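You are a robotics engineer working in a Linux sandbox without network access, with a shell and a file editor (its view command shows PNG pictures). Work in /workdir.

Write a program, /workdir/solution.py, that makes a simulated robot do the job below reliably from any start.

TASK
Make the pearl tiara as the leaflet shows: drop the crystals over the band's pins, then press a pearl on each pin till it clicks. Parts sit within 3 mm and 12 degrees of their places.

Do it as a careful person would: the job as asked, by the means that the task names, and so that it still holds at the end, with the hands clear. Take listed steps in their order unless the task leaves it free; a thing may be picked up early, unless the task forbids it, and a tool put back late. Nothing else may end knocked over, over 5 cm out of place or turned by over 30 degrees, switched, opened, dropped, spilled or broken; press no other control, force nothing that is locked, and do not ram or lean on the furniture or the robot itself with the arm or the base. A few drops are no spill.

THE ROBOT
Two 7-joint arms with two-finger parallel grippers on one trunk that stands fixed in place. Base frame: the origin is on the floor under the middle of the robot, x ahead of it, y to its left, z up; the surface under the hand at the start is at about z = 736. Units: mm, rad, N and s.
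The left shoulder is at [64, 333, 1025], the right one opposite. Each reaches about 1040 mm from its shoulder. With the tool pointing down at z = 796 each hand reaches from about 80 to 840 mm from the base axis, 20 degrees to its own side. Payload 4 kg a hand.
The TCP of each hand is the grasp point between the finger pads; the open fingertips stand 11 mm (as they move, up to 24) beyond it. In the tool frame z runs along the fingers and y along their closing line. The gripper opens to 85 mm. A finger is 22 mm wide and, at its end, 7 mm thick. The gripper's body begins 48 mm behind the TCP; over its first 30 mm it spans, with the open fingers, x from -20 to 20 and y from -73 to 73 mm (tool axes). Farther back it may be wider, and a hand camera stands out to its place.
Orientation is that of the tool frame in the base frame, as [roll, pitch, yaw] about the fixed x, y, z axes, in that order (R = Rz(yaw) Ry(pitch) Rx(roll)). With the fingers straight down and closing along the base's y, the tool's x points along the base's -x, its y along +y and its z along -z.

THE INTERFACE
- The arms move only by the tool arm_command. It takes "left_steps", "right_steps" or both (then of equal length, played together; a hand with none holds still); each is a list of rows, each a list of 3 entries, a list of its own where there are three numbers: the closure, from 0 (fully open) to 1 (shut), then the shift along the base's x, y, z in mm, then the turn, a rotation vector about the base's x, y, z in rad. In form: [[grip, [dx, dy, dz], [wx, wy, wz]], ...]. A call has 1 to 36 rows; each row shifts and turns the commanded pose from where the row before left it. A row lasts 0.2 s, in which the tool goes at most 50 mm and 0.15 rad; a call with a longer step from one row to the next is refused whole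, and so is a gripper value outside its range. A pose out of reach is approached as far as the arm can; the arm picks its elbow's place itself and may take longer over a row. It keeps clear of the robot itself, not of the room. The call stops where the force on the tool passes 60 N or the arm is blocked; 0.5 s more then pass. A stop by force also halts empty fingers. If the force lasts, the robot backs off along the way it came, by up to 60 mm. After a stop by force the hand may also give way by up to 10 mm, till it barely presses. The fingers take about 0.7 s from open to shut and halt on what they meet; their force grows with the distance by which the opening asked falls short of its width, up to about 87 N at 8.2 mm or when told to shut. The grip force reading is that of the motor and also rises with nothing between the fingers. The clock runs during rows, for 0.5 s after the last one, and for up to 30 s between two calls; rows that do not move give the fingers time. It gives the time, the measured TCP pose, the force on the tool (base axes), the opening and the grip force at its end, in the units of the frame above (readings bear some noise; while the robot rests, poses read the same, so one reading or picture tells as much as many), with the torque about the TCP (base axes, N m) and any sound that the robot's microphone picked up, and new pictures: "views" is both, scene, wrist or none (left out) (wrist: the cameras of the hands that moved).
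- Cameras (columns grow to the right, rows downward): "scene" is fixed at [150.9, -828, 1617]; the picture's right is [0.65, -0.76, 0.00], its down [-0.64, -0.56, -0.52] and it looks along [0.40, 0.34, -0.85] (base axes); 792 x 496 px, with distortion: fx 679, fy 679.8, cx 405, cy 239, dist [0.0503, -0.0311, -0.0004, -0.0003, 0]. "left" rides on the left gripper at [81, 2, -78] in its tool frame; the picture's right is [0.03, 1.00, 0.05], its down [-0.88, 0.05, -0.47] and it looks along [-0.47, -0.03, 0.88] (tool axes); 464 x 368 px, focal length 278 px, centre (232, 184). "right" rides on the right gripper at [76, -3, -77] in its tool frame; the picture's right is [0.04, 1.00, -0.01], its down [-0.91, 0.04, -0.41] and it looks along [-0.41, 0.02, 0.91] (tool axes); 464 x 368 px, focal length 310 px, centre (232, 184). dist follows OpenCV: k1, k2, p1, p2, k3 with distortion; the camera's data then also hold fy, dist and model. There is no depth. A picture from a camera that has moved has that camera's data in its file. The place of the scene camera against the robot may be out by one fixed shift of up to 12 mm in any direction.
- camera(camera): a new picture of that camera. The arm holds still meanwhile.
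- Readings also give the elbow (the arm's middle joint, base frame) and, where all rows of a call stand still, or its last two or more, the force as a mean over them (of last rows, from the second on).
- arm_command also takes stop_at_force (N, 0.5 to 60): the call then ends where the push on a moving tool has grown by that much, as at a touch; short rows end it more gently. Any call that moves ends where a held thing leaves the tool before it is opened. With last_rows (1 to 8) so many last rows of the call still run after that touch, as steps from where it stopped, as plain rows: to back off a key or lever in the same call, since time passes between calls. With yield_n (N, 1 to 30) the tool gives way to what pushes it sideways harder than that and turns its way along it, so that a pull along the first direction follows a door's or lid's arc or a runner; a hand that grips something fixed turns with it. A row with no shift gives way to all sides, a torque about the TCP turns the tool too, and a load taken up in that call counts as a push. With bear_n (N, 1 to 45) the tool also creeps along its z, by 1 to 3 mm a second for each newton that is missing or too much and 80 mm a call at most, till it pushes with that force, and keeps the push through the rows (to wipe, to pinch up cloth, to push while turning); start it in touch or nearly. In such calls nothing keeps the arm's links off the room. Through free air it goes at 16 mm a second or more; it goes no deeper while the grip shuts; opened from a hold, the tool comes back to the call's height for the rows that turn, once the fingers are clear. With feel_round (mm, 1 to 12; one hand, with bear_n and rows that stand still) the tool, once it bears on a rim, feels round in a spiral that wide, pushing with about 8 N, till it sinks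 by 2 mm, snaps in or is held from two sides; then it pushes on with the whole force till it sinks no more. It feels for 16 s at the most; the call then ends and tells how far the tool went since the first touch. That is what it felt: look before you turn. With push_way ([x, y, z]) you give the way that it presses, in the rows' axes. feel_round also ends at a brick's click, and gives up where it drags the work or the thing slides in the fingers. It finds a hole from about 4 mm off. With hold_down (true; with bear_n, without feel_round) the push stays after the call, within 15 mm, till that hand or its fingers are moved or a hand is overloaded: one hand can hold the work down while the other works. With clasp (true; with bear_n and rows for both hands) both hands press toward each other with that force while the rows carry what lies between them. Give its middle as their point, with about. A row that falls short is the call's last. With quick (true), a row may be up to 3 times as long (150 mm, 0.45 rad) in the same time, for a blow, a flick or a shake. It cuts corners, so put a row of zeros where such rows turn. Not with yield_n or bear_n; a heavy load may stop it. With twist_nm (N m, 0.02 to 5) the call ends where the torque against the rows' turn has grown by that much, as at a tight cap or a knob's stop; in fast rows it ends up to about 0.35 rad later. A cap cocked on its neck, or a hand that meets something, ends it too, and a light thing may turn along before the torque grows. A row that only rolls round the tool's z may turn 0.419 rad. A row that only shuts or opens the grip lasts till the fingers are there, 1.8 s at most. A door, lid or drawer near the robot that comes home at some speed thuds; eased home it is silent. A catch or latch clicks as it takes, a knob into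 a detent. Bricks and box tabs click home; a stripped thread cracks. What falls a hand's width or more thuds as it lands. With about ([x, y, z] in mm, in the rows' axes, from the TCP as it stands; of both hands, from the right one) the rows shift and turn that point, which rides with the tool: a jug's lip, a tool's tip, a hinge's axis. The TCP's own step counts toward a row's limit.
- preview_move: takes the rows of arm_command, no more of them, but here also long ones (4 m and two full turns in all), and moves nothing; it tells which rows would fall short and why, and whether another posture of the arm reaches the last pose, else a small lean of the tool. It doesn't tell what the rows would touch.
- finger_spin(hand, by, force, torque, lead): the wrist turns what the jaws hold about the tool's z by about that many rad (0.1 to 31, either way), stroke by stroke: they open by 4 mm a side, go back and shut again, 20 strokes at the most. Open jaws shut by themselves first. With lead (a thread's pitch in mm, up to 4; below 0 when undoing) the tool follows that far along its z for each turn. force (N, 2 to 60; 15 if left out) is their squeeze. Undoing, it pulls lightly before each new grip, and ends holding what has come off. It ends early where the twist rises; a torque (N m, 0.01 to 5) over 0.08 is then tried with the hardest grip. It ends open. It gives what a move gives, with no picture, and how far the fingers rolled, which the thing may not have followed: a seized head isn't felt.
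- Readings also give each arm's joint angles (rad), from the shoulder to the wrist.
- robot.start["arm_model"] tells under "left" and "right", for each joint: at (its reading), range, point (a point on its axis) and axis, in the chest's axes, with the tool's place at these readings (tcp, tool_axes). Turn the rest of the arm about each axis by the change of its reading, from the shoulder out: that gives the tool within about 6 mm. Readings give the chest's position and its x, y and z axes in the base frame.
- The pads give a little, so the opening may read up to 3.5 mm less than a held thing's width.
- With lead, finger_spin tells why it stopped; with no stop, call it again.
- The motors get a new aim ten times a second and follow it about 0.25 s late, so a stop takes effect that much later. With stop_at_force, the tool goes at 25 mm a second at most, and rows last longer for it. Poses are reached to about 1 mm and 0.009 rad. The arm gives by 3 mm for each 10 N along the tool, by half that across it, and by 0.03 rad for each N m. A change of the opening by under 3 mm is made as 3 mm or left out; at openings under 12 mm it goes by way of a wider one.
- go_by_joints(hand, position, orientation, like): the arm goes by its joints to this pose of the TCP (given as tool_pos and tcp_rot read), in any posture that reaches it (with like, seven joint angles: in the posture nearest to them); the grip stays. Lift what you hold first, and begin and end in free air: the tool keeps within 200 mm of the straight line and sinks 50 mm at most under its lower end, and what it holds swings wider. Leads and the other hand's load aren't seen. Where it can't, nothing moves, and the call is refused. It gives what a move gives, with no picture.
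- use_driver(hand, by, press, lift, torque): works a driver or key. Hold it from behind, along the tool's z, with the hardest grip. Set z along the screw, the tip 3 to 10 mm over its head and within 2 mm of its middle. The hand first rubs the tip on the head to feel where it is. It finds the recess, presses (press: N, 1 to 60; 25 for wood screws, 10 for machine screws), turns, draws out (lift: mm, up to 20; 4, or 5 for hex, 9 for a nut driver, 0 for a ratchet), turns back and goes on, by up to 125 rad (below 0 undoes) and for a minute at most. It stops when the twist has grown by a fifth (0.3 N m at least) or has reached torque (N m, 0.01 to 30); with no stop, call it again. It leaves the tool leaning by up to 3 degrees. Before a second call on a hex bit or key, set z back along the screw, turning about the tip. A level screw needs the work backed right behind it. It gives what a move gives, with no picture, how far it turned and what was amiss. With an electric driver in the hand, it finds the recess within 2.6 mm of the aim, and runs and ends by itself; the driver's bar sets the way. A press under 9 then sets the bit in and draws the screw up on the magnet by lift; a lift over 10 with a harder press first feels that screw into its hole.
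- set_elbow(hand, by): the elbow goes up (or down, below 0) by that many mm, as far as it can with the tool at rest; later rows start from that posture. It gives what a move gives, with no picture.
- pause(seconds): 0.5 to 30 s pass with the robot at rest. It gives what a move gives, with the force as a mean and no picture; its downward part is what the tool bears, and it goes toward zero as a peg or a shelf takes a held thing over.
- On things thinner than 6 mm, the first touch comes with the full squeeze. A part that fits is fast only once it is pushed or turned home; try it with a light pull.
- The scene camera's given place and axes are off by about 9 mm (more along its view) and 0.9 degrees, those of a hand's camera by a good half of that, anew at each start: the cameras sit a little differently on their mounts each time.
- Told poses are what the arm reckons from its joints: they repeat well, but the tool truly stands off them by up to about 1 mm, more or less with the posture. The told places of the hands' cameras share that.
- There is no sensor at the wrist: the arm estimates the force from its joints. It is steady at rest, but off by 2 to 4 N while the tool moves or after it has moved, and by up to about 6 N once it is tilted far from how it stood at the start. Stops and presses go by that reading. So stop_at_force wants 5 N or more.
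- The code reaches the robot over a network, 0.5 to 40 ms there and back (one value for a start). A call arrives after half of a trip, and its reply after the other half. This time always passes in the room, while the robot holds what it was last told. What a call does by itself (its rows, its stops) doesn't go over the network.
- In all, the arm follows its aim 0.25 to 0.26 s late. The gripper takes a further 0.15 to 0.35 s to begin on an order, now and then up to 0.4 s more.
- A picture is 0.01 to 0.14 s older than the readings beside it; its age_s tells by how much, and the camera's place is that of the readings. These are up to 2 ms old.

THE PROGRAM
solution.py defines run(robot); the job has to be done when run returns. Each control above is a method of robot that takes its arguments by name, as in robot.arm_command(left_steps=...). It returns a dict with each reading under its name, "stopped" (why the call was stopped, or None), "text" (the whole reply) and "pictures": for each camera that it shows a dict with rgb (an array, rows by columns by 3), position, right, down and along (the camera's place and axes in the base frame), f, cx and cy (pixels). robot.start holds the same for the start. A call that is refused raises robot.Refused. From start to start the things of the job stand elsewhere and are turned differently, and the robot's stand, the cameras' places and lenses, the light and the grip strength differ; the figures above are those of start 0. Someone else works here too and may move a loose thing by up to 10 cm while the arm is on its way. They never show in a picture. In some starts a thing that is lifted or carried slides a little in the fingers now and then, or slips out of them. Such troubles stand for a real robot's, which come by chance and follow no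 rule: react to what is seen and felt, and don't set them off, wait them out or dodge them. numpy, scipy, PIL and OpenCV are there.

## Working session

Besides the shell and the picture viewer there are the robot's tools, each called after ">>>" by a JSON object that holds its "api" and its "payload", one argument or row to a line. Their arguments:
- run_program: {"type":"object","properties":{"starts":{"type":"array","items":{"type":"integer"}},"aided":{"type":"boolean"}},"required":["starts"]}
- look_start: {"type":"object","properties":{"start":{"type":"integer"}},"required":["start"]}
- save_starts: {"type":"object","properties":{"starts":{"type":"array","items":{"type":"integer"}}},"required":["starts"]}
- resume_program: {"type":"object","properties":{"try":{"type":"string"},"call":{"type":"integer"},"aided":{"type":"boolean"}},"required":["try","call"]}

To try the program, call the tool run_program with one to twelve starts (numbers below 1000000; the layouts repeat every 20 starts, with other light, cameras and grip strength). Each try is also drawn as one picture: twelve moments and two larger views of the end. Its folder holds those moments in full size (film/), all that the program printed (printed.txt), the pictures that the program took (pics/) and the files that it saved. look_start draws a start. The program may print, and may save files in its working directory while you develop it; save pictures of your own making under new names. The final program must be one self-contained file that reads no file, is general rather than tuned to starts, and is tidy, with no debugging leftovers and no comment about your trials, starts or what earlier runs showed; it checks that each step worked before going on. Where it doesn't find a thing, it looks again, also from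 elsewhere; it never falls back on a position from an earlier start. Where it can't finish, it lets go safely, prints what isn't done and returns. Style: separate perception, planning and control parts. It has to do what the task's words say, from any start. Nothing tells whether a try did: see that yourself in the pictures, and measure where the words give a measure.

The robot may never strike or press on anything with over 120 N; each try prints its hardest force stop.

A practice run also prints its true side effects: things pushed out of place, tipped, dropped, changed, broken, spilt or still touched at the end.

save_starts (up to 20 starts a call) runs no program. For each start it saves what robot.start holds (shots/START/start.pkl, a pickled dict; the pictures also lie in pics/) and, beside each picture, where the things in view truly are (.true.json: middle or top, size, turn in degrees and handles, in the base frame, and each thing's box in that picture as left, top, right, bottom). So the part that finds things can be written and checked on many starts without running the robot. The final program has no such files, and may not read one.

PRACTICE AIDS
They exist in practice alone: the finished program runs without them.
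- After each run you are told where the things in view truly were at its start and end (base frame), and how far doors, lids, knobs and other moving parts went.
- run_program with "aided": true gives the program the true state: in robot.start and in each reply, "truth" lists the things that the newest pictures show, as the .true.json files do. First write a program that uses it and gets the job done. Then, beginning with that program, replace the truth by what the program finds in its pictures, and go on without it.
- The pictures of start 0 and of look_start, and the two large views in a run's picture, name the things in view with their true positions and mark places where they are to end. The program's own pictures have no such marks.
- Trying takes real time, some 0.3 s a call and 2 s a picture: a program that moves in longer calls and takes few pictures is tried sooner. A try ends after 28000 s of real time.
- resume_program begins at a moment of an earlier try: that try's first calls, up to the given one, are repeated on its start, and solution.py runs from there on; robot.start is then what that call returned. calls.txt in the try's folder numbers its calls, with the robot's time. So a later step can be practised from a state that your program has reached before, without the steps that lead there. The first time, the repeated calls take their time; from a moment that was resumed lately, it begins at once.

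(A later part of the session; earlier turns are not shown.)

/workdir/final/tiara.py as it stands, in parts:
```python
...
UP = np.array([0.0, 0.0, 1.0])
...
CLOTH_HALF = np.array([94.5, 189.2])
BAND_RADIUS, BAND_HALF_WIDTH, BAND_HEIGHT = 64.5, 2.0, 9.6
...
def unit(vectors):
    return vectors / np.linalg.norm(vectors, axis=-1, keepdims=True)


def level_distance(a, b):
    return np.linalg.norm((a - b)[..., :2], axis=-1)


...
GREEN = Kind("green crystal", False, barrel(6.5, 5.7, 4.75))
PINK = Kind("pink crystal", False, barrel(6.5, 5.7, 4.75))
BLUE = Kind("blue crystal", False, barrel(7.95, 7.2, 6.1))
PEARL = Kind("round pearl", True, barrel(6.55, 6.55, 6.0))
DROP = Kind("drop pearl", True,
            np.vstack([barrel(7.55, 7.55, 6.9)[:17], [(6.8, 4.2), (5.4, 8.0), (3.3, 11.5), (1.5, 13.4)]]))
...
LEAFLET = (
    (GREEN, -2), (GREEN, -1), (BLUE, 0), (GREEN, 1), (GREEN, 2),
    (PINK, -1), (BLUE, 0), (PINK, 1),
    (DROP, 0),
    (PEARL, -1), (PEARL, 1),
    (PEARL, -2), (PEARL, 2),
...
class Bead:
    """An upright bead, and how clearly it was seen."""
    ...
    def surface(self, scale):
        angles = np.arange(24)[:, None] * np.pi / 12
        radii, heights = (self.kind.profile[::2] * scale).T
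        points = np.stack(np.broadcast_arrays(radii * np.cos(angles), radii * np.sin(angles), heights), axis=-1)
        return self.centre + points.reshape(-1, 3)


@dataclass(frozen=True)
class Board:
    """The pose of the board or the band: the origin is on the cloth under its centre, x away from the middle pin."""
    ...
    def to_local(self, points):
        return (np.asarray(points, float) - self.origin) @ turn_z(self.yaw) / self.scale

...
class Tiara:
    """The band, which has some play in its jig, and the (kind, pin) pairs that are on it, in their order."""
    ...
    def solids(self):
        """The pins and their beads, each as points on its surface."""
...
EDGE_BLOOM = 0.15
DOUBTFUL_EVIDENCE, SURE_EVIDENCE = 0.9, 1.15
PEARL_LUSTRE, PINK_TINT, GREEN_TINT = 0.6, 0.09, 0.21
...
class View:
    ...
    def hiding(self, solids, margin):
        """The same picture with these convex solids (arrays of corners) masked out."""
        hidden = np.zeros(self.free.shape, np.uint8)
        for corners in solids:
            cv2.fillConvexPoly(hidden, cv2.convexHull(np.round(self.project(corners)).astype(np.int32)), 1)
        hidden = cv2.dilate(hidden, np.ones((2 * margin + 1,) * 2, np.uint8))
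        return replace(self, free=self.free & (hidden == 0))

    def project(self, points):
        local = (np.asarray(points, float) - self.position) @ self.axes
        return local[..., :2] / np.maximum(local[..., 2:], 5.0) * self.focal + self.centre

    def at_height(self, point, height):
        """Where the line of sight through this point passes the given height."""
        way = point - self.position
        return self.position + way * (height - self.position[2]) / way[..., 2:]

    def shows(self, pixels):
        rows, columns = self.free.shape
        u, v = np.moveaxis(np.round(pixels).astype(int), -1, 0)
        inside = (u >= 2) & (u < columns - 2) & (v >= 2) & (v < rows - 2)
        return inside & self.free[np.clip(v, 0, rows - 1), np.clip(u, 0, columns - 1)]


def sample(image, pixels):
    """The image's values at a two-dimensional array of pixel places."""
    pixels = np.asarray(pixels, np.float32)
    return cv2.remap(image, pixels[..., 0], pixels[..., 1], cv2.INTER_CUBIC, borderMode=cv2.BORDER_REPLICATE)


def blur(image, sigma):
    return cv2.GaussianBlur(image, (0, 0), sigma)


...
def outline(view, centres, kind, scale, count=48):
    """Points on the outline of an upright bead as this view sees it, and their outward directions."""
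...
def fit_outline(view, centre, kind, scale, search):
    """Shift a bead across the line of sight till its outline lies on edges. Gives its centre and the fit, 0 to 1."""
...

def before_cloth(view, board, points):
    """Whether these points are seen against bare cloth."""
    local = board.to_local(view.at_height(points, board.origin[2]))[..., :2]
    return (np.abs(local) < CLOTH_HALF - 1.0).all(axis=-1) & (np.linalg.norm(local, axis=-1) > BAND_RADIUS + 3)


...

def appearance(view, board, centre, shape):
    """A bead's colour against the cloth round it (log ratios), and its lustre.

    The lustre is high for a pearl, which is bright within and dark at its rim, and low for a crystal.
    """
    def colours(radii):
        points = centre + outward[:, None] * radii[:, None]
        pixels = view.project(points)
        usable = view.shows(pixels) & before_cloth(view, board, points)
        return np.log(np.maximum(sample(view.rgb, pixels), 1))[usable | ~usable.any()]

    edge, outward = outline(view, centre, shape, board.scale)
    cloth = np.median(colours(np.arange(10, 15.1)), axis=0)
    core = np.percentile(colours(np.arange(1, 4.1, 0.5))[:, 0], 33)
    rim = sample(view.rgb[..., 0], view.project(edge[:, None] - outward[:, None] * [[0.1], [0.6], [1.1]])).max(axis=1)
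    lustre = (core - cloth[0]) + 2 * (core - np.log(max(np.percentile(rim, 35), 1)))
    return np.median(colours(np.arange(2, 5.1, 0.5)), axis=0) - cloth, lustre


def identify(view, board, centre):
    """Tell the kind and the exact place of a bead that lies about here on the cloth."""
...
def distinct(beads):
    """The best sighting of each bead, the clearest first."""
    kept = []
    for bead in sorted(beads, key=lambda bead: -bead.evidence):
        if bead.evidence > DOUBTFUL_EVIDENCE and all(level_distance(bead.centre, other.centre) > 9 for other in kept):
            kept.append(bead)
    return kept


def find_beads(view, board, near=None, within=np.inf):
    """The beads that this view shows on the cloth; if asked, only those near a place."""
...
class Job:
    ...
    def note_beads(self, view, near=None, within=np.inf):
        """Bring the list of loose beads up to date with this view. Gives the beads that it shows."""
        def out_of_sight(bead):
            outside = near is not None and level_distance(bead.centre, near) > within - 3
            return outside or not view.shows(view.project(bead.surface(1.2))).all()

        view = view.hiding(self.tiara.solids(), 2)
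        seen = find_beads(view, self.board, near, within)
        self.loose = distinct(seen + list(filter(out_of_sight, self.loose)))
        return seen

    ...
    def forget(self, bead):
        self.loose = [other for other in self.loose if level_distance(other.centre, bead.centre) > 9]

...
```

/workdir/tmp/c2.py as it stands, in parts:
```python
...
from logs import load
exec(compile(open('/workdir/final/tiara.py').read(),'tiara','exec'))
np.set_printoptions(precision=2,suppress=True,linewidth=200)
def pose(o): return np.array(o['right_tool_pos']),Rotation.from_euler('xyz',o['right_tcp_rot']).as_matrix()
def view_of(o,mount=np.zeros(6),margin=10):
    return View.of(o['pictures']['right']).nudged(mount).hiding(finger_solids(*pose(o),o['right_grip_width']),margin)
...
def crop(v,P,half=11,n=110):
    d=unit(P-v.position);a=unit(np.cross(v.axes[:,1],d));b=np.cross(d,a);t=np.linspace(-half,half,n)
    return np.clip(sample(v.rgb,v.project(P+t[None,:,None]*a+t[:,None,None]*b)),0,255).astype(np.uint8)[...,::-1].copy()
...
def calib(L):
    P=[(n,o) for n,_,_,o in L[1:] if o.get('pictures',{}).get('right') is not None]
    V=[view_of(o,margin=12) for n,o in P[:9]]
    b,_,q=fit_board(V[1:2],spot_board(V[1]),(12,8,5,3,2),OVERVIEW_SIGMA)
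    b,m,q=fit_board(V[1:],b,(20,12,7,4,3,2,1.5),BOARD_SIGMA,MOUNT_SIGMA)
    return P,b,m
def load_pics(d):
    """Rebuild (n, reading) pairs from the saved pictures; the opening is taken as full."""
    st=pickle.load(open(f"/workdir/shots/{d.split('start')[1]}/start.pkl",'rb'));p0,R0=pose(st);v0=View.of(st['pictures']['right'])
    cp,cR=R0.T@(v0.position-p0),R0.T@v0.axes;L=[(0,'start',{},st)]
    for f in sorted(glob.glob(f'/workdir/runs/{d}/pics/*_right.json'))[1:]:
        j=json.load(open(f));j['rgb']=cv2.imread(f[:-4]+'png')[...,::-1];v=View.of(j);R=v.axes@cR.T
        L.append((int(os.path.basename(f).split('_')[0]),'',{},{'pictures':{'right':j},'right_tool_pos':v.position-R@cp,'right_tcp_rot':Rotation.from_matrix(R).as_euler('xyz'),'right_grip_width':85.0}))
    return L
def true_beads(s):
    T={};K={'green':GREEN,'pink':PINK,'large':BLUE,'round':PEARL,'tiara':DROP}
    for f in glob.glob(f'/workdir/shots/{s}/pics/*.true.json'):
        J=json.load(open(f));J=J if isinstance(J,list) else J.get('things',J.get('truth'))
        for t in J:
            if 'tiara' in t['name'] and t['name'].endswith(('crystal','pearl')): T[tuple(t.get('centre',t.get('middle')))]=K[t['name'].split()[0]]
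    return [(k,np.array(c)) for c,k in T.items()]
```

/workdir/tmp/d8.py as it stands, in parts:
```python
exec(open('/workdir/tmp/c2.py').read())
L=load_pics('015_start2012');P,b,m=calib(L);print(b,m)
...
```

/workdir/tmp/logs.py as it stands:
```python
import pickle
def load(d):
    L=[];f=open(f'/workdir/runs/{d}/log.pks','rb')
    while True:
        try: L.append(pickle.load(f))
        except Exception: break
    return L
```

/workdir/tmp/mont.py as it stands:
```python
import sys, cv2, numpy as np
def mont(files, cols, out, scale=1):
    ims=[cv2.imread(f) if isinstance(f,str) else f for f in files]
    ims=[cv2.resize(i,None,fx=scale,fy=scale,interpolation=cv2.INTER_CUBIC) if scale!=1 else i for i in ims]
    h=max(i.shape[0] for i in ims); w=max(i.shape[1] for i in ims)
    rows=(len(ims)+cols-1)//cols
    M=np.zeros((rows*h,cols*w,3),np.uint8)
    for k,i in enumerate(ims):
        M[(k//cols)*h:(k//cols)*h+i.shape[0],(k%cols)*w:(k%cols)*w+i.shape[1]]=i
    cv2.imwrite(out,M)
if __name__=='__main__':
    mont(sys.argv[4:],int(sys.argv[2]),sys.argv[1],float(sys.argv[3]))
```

View /workdir/tmp/a.png

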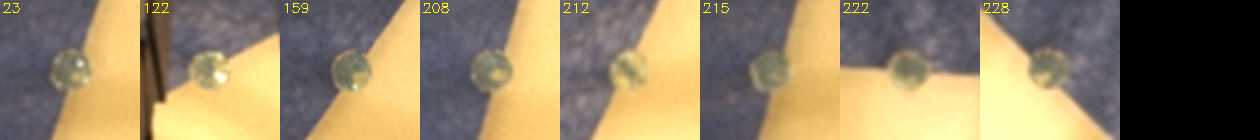

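View /workdir/tmp/b.png

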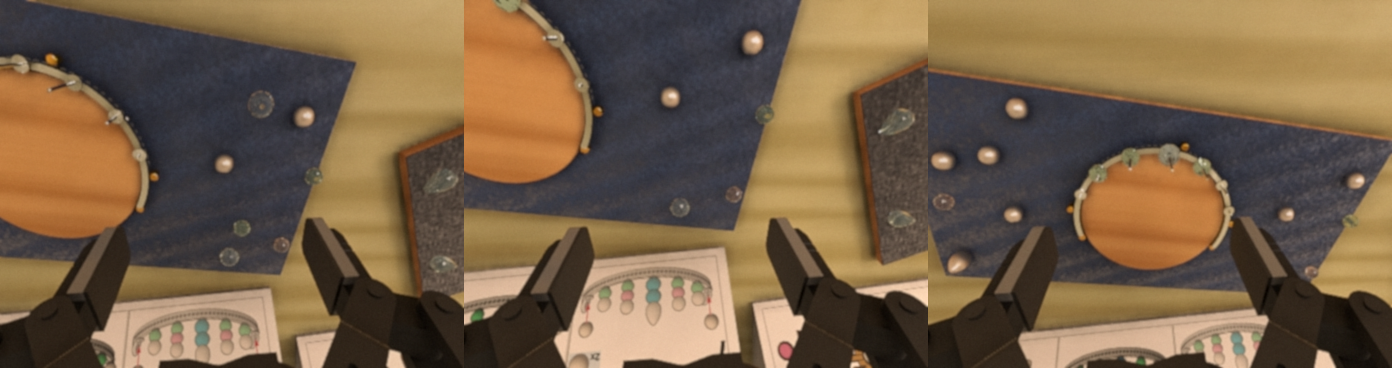

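```bash
cd /workdir && cat > tmp/ds2.py <<'EOF'
exec(open('/workdir/tmp/c2.py').read())
from multiprocessing import Pool
cv2.setNumThreads(1)
def one(d):
    f=f'/workdir/tmp/cache/{d}.pkl'
    if os.path.exists(f): return
    L=load_pics(d);P,b,m=calib(L);T=true_beads(d.split('start')[1]);out=[]
    T=[(k,np.r_[c[:2],b.origin[2]+k.foot*b.scale]) for k,c in T];count=0
    for i,(n,o) in enumerate(P):
        p,R=pose(o);h=p[2]-b.origin[2];near=None
        if i<9 and i not in(2,8): continue
        if i>=9 and h<70:
            near=p+R@[0,0,21]-24*UP;o['right_grip_width']=21.
        elif i>=9 and h<100: continue
        out.append((n,o,[(k.name,c) for k,c in T],near,count))
        if near is not None and T:
            j=np.argmin([level_distance(c,near) for k,c in T])
            if level_distance(T[j][1],near)<7: out[-1]=out[-1][:3]+(T[j][1],count);T.pop(j);count+=1
    pickle.dump((b.origin,b.yaw,b.scale,m,out,len(true_beads(d.split('start')[1]))),open(f,'wb'))
os.makedirs('/workdir/tmp/cache',exist_ok=True)
D=[d for d in sorted(os.listdir('/workdir/runs')) if d[:3]>='010' and d[:3] not in('012','013','014') and os.path.exists('/workdir/shots/'+d.split('start')[1])]
Pool(2).map(one,D);print(len(D))
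EOF
cat > tmp/ev.py <<'EOF'
exec(open('/workdir/tmp/c2.py').read())
for f in sys.argv[1:]: exec(open(f).read())
from multiprocessing import Pool
cv2.setNumThreads(1)
KN={k.name:k for k in(GREEN,PINK,BLUE,PEARL,DROP)}
DOUBTFUL_EVIDENCE=0.5
def one(f):
    o_,y_,s_,m,out,nt=pickle.load(open(f,'rb'));b=Board(o_,y_,s_);d=os.path.basename(f)[9:-4];rows=[]
    for n,o,T,near,count in out:
        v=view_of(o,m,3).hiding(Tiara(b,LEAFLET[:count]).solids(),2);S=find_beads(v,b,near,45. if near is not None else np.inf)
        for k,c in T:
            if near is not None and level_distance(c,near)>41: continue
            if not(v.shows(v.project(Bead(KN[k],c).surface(1.2))).all() and unit(v.position-c)[2]>.64): continue
            B=next((B for B in S if level_distance(B.centre,c)<6),None)
            F={q:fit_outline(v,c,q,b.scale,2.5) for q in(GREEN,BLUE,PEARL,DROP)};sh=max(F,key=lambda q:F[q][1]);(r,g,bl),lu=appearance(v,b,F[sh][0],sh)
            rows.append(dict(d=d,n=n,k=k,got=B and B.kind.name,ev=B.evidence if B else 0,hover=near is not None and level_distance(c,near)<1,im=crop(v,c,16,100),
                x=(lu,r-g,g-bl+.8*(F[GREEN][1]-F[BLUE][1]),F[DROP][1]-F[PEARL][1])))
        for B in S:
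            if all(level_distance(B.centre,c)>6 for k,c in T): rows.append(dict(d=d,n=n,k=None,got=B.kind.name,ev=B.evidence,hover=False,im=crop(v,B.centre,16,100)))
    return rows
rows=sum(Pool(2).map(one,sorted(glob.glob('/workdir/tmp/cache/*.pkl'))),[])
for k in KN:
    R=[r for r in rows if r['k']==k];X=np.array([r['x'] for r in R]);print(k,len(R),'ev',np.percentile([r['ev'] for r in R],[0,1,5,50]),'hover %.2f'%min(r['ev'] for r in R if r['hover']),'wrong',sum(r['got']!=k for r in R),X.min(0),X.max(0))
FP=sorted([r for r in rows if r['k'] is None],key=lambda r:-r['ev']);print('fp',[sum(r['ev']>t for r in FP) for t in(.6,.7,.8,.9,1.0,1.15)])
TP=sorted([r for r in rows if r['k']],key=lambda r:(r['got']==r['k'],r['ev']))
ims=[]
for r in TP[:26]+FP[:39]:
    im=r['im'];cv2.putText(im,f"{r['d']}:{r['n']}",(1,10),0,.38,(0,255,255));cv2.putText(im,f"{(r['k'] or '-')[:2]}>{(r['got'] or '-')[:2]} {r['ev']:.2f}",(1,96),0,.38,(0,255,255));ims.append(im)
mont(ims,13,'/workdir/tmp/a.png')
EOF
time python tmp/ds2.py && time python tmp/ev.py
```

```text
32
green crystal 278 ev [0.   0.85 1.14 1.66] hover 1.25 wrong 1 [-0.88 -0.09  0.05 -0.54] [ 0.58  0.05  0.85 -0.03]
pink crystal 186 ev [0.   0.7  1.16 1.59] hover 1.02 wrong 2 [-1.56 -0.01 -0.07 -0.53] [1.06 0.27 0.72 0.06]
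blue crystal 143 ev [0.   0.75 1.04 1.62] hover 1.06 wrong 1 [-0.93 -0.04 -0.25 -0.07] [0.16 0.05 0.13 0.34]
round pearl 689 ev [0.   0.   1.06 1.79] hover 0.00 wrong 27 [-1.74 -0.02 -0.12 -0.58] [3.14 0.27 0.91 0.11]
drop pearl 110 ev [0.   0.   0.   1.85] hover 1.84 wrong 9 [-0.33 -0.02 -0.03 -0.03] [3.27 0.36 0.73 0.5 ]
fp [np.int64(657), np.int64(484), np.int64(375), np.int64(306), np.int64(237), np.int64(180)]
real	0m21.261s
user	0m38.266s
sys	0m0.976s

real	3m11.076s
user	6m5.741s
sys	0m12.795s
```

View /workdir/tmp/a.png

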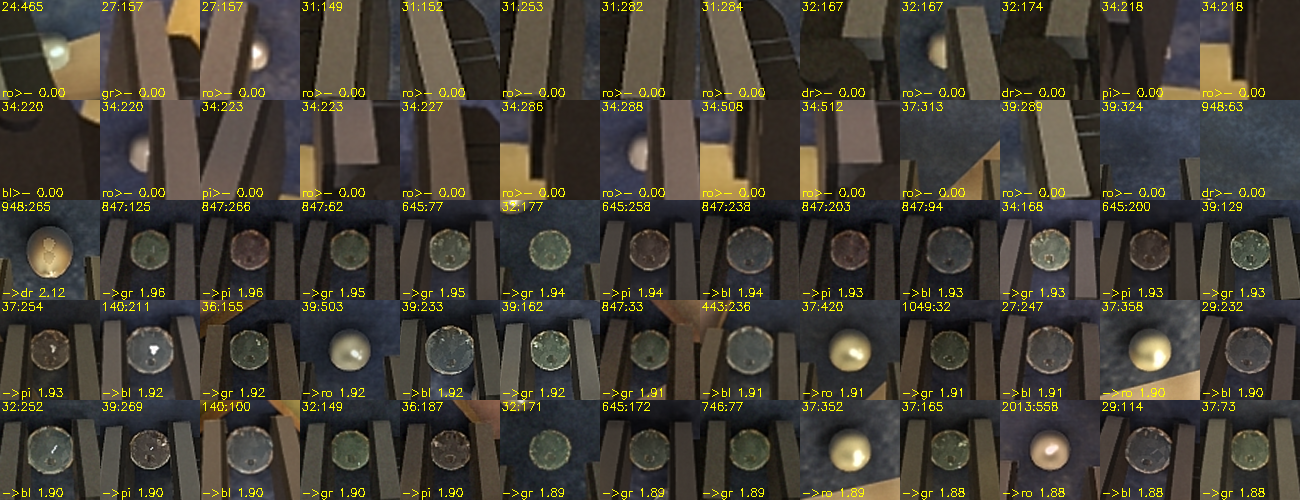

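```bash
cd /workdir && python - <<'EOF'
s=open('tmp/ds2.py').read()
s=s.replace("L=load_pics(d);","logged=os.path.exists(f'/workdir/runs/{d}/log.pks');L=load(d) if logged else load_pics(d);")
s=s.replace("        if i>=9 and h<70:\n","        if i>=9 and h<35: continue\n        if i>=9 and h<55:\n").replace(";o['right_grip_width']=21.",";o['right_grip_width']=o['right_grip_width'] if logged else 20.5")
s=s.replace("elif i>=9 and h<100: continue","elif i>=9 and (h<100 or o['right_grip_width']<80): continue")
open('tmp/ds2.py','w').write(s)
s=open('tmp/ev.py').read()
s=s.replace("for k in KN:\n","MV=('37','39','948','2013','2020')\nrows=[r for r in rows if not(r['d'] in MV and (r['k'] is None and 'pearl' in r['got'] and r['ev']>1.3 or r['k'] and 'pearl' in r['k'] and r['ev']==0))]\nfor k in KN:\n").replace("[sum(r['ev']>t for r in FP)","[int(sum(r['ev']>t for r in FP))")
open('tmp/ev.py','w').write(s)
EOF
rm -r tmp/cache; python tmp/ds2.py && python tmp/ev.py
```

```text
32
green crystal 259 ev [0.71 0.87 1.17 1.65] hover 1.25 wrong 0 [-0.73 -0.09  0.31 -0.54] [ 0.25  0.05  0.85 -0.07]
pink crystal 160 ev [0.82 0.84 1.19 1.6 ] hover 1.02 wrong 0 [-0.59  0.13  0.17 -0.53] [ 0.46  0.27  0.73 -0.05]
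blue crystal 142 ev [0.68 0.99 1.08 1.63] hover 1.18 wrong 0 [-0.93 -0.04 -0.25 -0.03] [0.16 0.05 0.08 0.34]
round pearl 576 ev [0.   0.95 1.46 1.79] hover 1.42 wrong 5 [ 1.   -0.    0.34 -0.58] [ 2.93  0.27  0.91 -0.05]
drop pearl 89 ev [0.   0.   1.29 1.89] hover 1.85 wrong 2 [ 0.08  0.   -0.    0.01] [3.28 0.36 0.67 0.5 ]
fp [28, 11, 8, 7, 7, 7]
```

View /workdir/tmp/a.png

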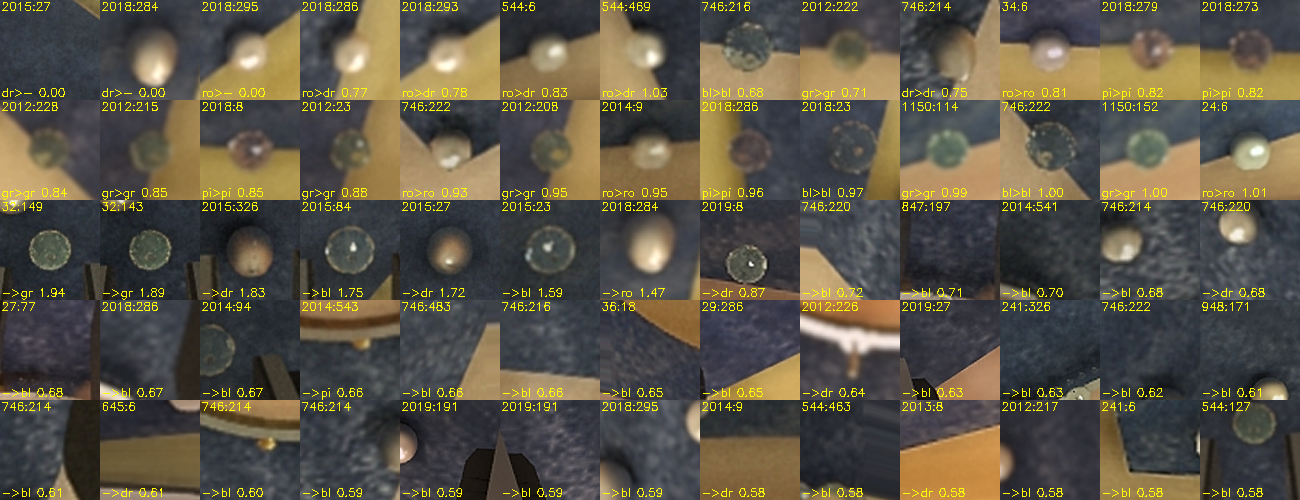

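```bash
cd /workdir && cat > tmp/varA.py <<'EOF'
def rim_contrast(view, board, centres, kind):
    image = blur(np.log(view.rgb + 8), 0.7)
    edge, outward = outline(view, centres, kind, board.scale, 24)
    inner, outer = edge - (2.0 if kind.is_pearl else 0.5) * outward, edge + 1.3 * outward
    step = sample(image, view.project(inner)) - sample(image, view.project(outer))
    cloth = before_cloth(view, board, edge + 1.6 * outward)
    table = (np.abs(board.to_local(view.at_height(edge, board.origin[2]))[..., :2]) > CLOTH_HALF + 1.5).any(axis=-1)
    usable = view.shows(view.project(outer)) & (cloth | table)
    contrast = np.where(cloth, step @ np.float32([0.6, 0.4, 0.0]), np.abs(step).max(axis=-1) - 0.05)
    return (np.tanh(contrast / 0.15) * usable).sum(axis=-1) / np.maximum(usable.sum(axis=-1), 17)
EOF
sed -i "s/MV=('37'/MV=('2015','37'/" tmp/ev.py; python tmp/ev.py tmp/varA.py
```

```text
green crystal 259 ev [0.84 1.04 1.24 1.65] hover 1.34 wrong 0 [-0.73 -0.09  0.31 -0.54] [ 0.25  0.05  0.85 -0.07]
pink crystal 160 ev [1.05 1.07 1.22 1.6 ] hover 1.22 wrong 0 [-0.59  0.13  0.17 -0.53] [ 0.46  0.27  0.73 -0.05]
blue crystal 142 ev [0.97 1.   1.25 1.63] hover 1.26 wrong 0 [-0.93 -0.04 -0.25 -0.03] [0.16 0.05 0.08 0.34]
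round pearl 576 ev [0.64 1.31 1.52 1.79] hover 1.68 wrong 3 [ 1.   -0.    0.34 -0.58] [ 2.93  0.27  0.91 -0.05]
drop pearl 88 ev [0.   0.74 1.35 1.9 ] hover 1.85 wrong 1 [0.92 0.14 0.08 0.01] [3.28 0.36 0.67 0.5 ]
fp [71, 18, 7, 5, 5, 5]
```

View /workdir/tmp/a.png

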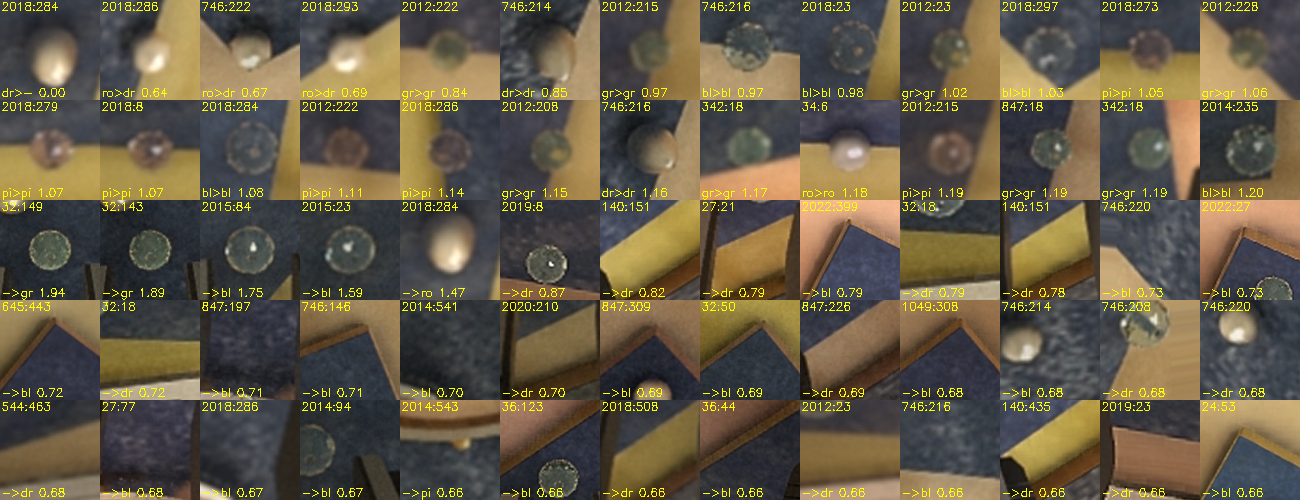

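```bash
cd /workdir && cp final/tiara.py final/tiara_v2.py && python - <<'EOF'
p='final/tiara.py';s=open(p).read()
def sub(a,b):
    global s
    assert s.count(a)==1,(s.count(a),a)
    s=s.replace(a,b)
a=s.index('def before_cloth');b=s.index('def appearance(')
s=s[:a]+'''def backdrop(view, board, points):
    """Which of these points are seen against bare cloth, and which against what lies round the cloth."""
    local = board.to_local(view.at_height(points, board.origin[2]))[..., :2]
    outside = (np.abs(local) - CLOTH_HALF).max(axis=-1)
    return (outside < -1.0) & (np.linalg.norm(local, axis=-1) > BAND_RADIUS + 3), outside > 2.5


def rim_contrast(view, board, centres, kind):
    """How evenly, from 0 to 1, a bead at each of these centres stands out all round.

    A bead is warmer in colour than the cloth; beyond the cloth's edge, any change of colour counts.
    """
    image = blur(np.log(view.rgb + 8), 0.7)
    edge, outward = outline(view, centres, kind, board.scale, 24)
    inner, outer = view.project(edge - (2.0 if kind.is_pearl else 0.5) * outward), view.project(edge + 1.3 * outward)
    cloth, beyond = backdrop(view, board, edge + 1.6 * outward)
    usable = view.shows(outer) & (cloth | beyond)
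    step = sample(image, inner) - sample(image, outer)
    contrast = np.where(cloth, step @ np.float32([0.6, 0.4, 0.0]), np.abs(step).max(axis=-1) - 0.05)
    return (np.tanh(contrast / 0.15) * usable).sum(axis=-1) / np.maximum(usable.sum(axis=-1), 17)


'''+s[b:]
sub("before_cloth(view, board, points)","backdrop(view, board, points)[0]")
sub("DOUBTFUL_EVIDENCE, SURE_EVIDENCE = 0.9, 1.15","EMPTY_EVIDENCE, DOUBTFUL_EVIDENCE, SURE_EVIDENCE = 0.55, 0.9, 1.15")
sub('''        return self.centre + points.reshape(-1, 3)
''','''        return self.centre + points.reshape(-1, 3)

    def overlaps(self, other):
        return level_distance(self.centre, other.centre) < 9
''')
sub("all(level_distance(bead.centre, other.centre) > 9 for other in kept)","not any(map(bead.overlaps, kept))")
sub("if level_distance(other.centre, bead.centre) > 9]","if not other.overlaps(bead)]")
a=s.index('        def out_of_sight(bead):');b=s.index('        view = view.hiding(self.tiara.solids(), 2)')
s=s[:a]+'''        def still_holds(bead):
            outside = near is not None and level_distance(bead.centre, near) > within - 3
            if outside or not view.shows(view.project(bead.surface(1.2))).all():
                return True
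            seen_anew = any(map(bead.overlaps, seen))
            return not seen_anew and identify(view, self.board, bead.centre).evidence > EMPTY_EVIDENCE

'''+s[b:]
sub("filter(out_of_sight,","filter(still_holds,")
open(p,'w').write(s)
EOF
cp final/tiara.py solution.py; python -m py_compile solution.py && awk 'length>120' solution.py; python tmp/ev.py
```

```text
green crystal 259 ev [0.84 1.04 1.24 1.65] hover 1.34 wrong 0 [-0.73 -0.09  0.31 -0.54] [ 0.25  0.05  0.85 -0.07]
pink crystal 160 ev [1.05 1.07 1.22 1.6 ] hover 1.22 wrong 0 [-0.59  0.13  0.17 -0.53] [ 0.46  0.27  0.73 -0.05]
blue crystal 142 ev [0.97 1.02 1.27 1.63] hover 1.28 wrong 0 [-0.93 -0.04 -0.25 -0.03] [0.16 0.05 0.08 0.34]
round pearl 577 ev [0.52 1.27 1.51 1.79] hover 0.52 wrong 4 [-0.   -0.    0.03 -0.58] [ 2.93  0.27  0.91 -0.04]
drop pearl 88 ev [0.   0.73 1.35 1.9 ] hover 1.85 wrong 1 [0.92 0.14 0.08 0.01] [3.28 0.36 0.67 0.5 ]
fp [85, 28, 10, 6, 5, 5]
```

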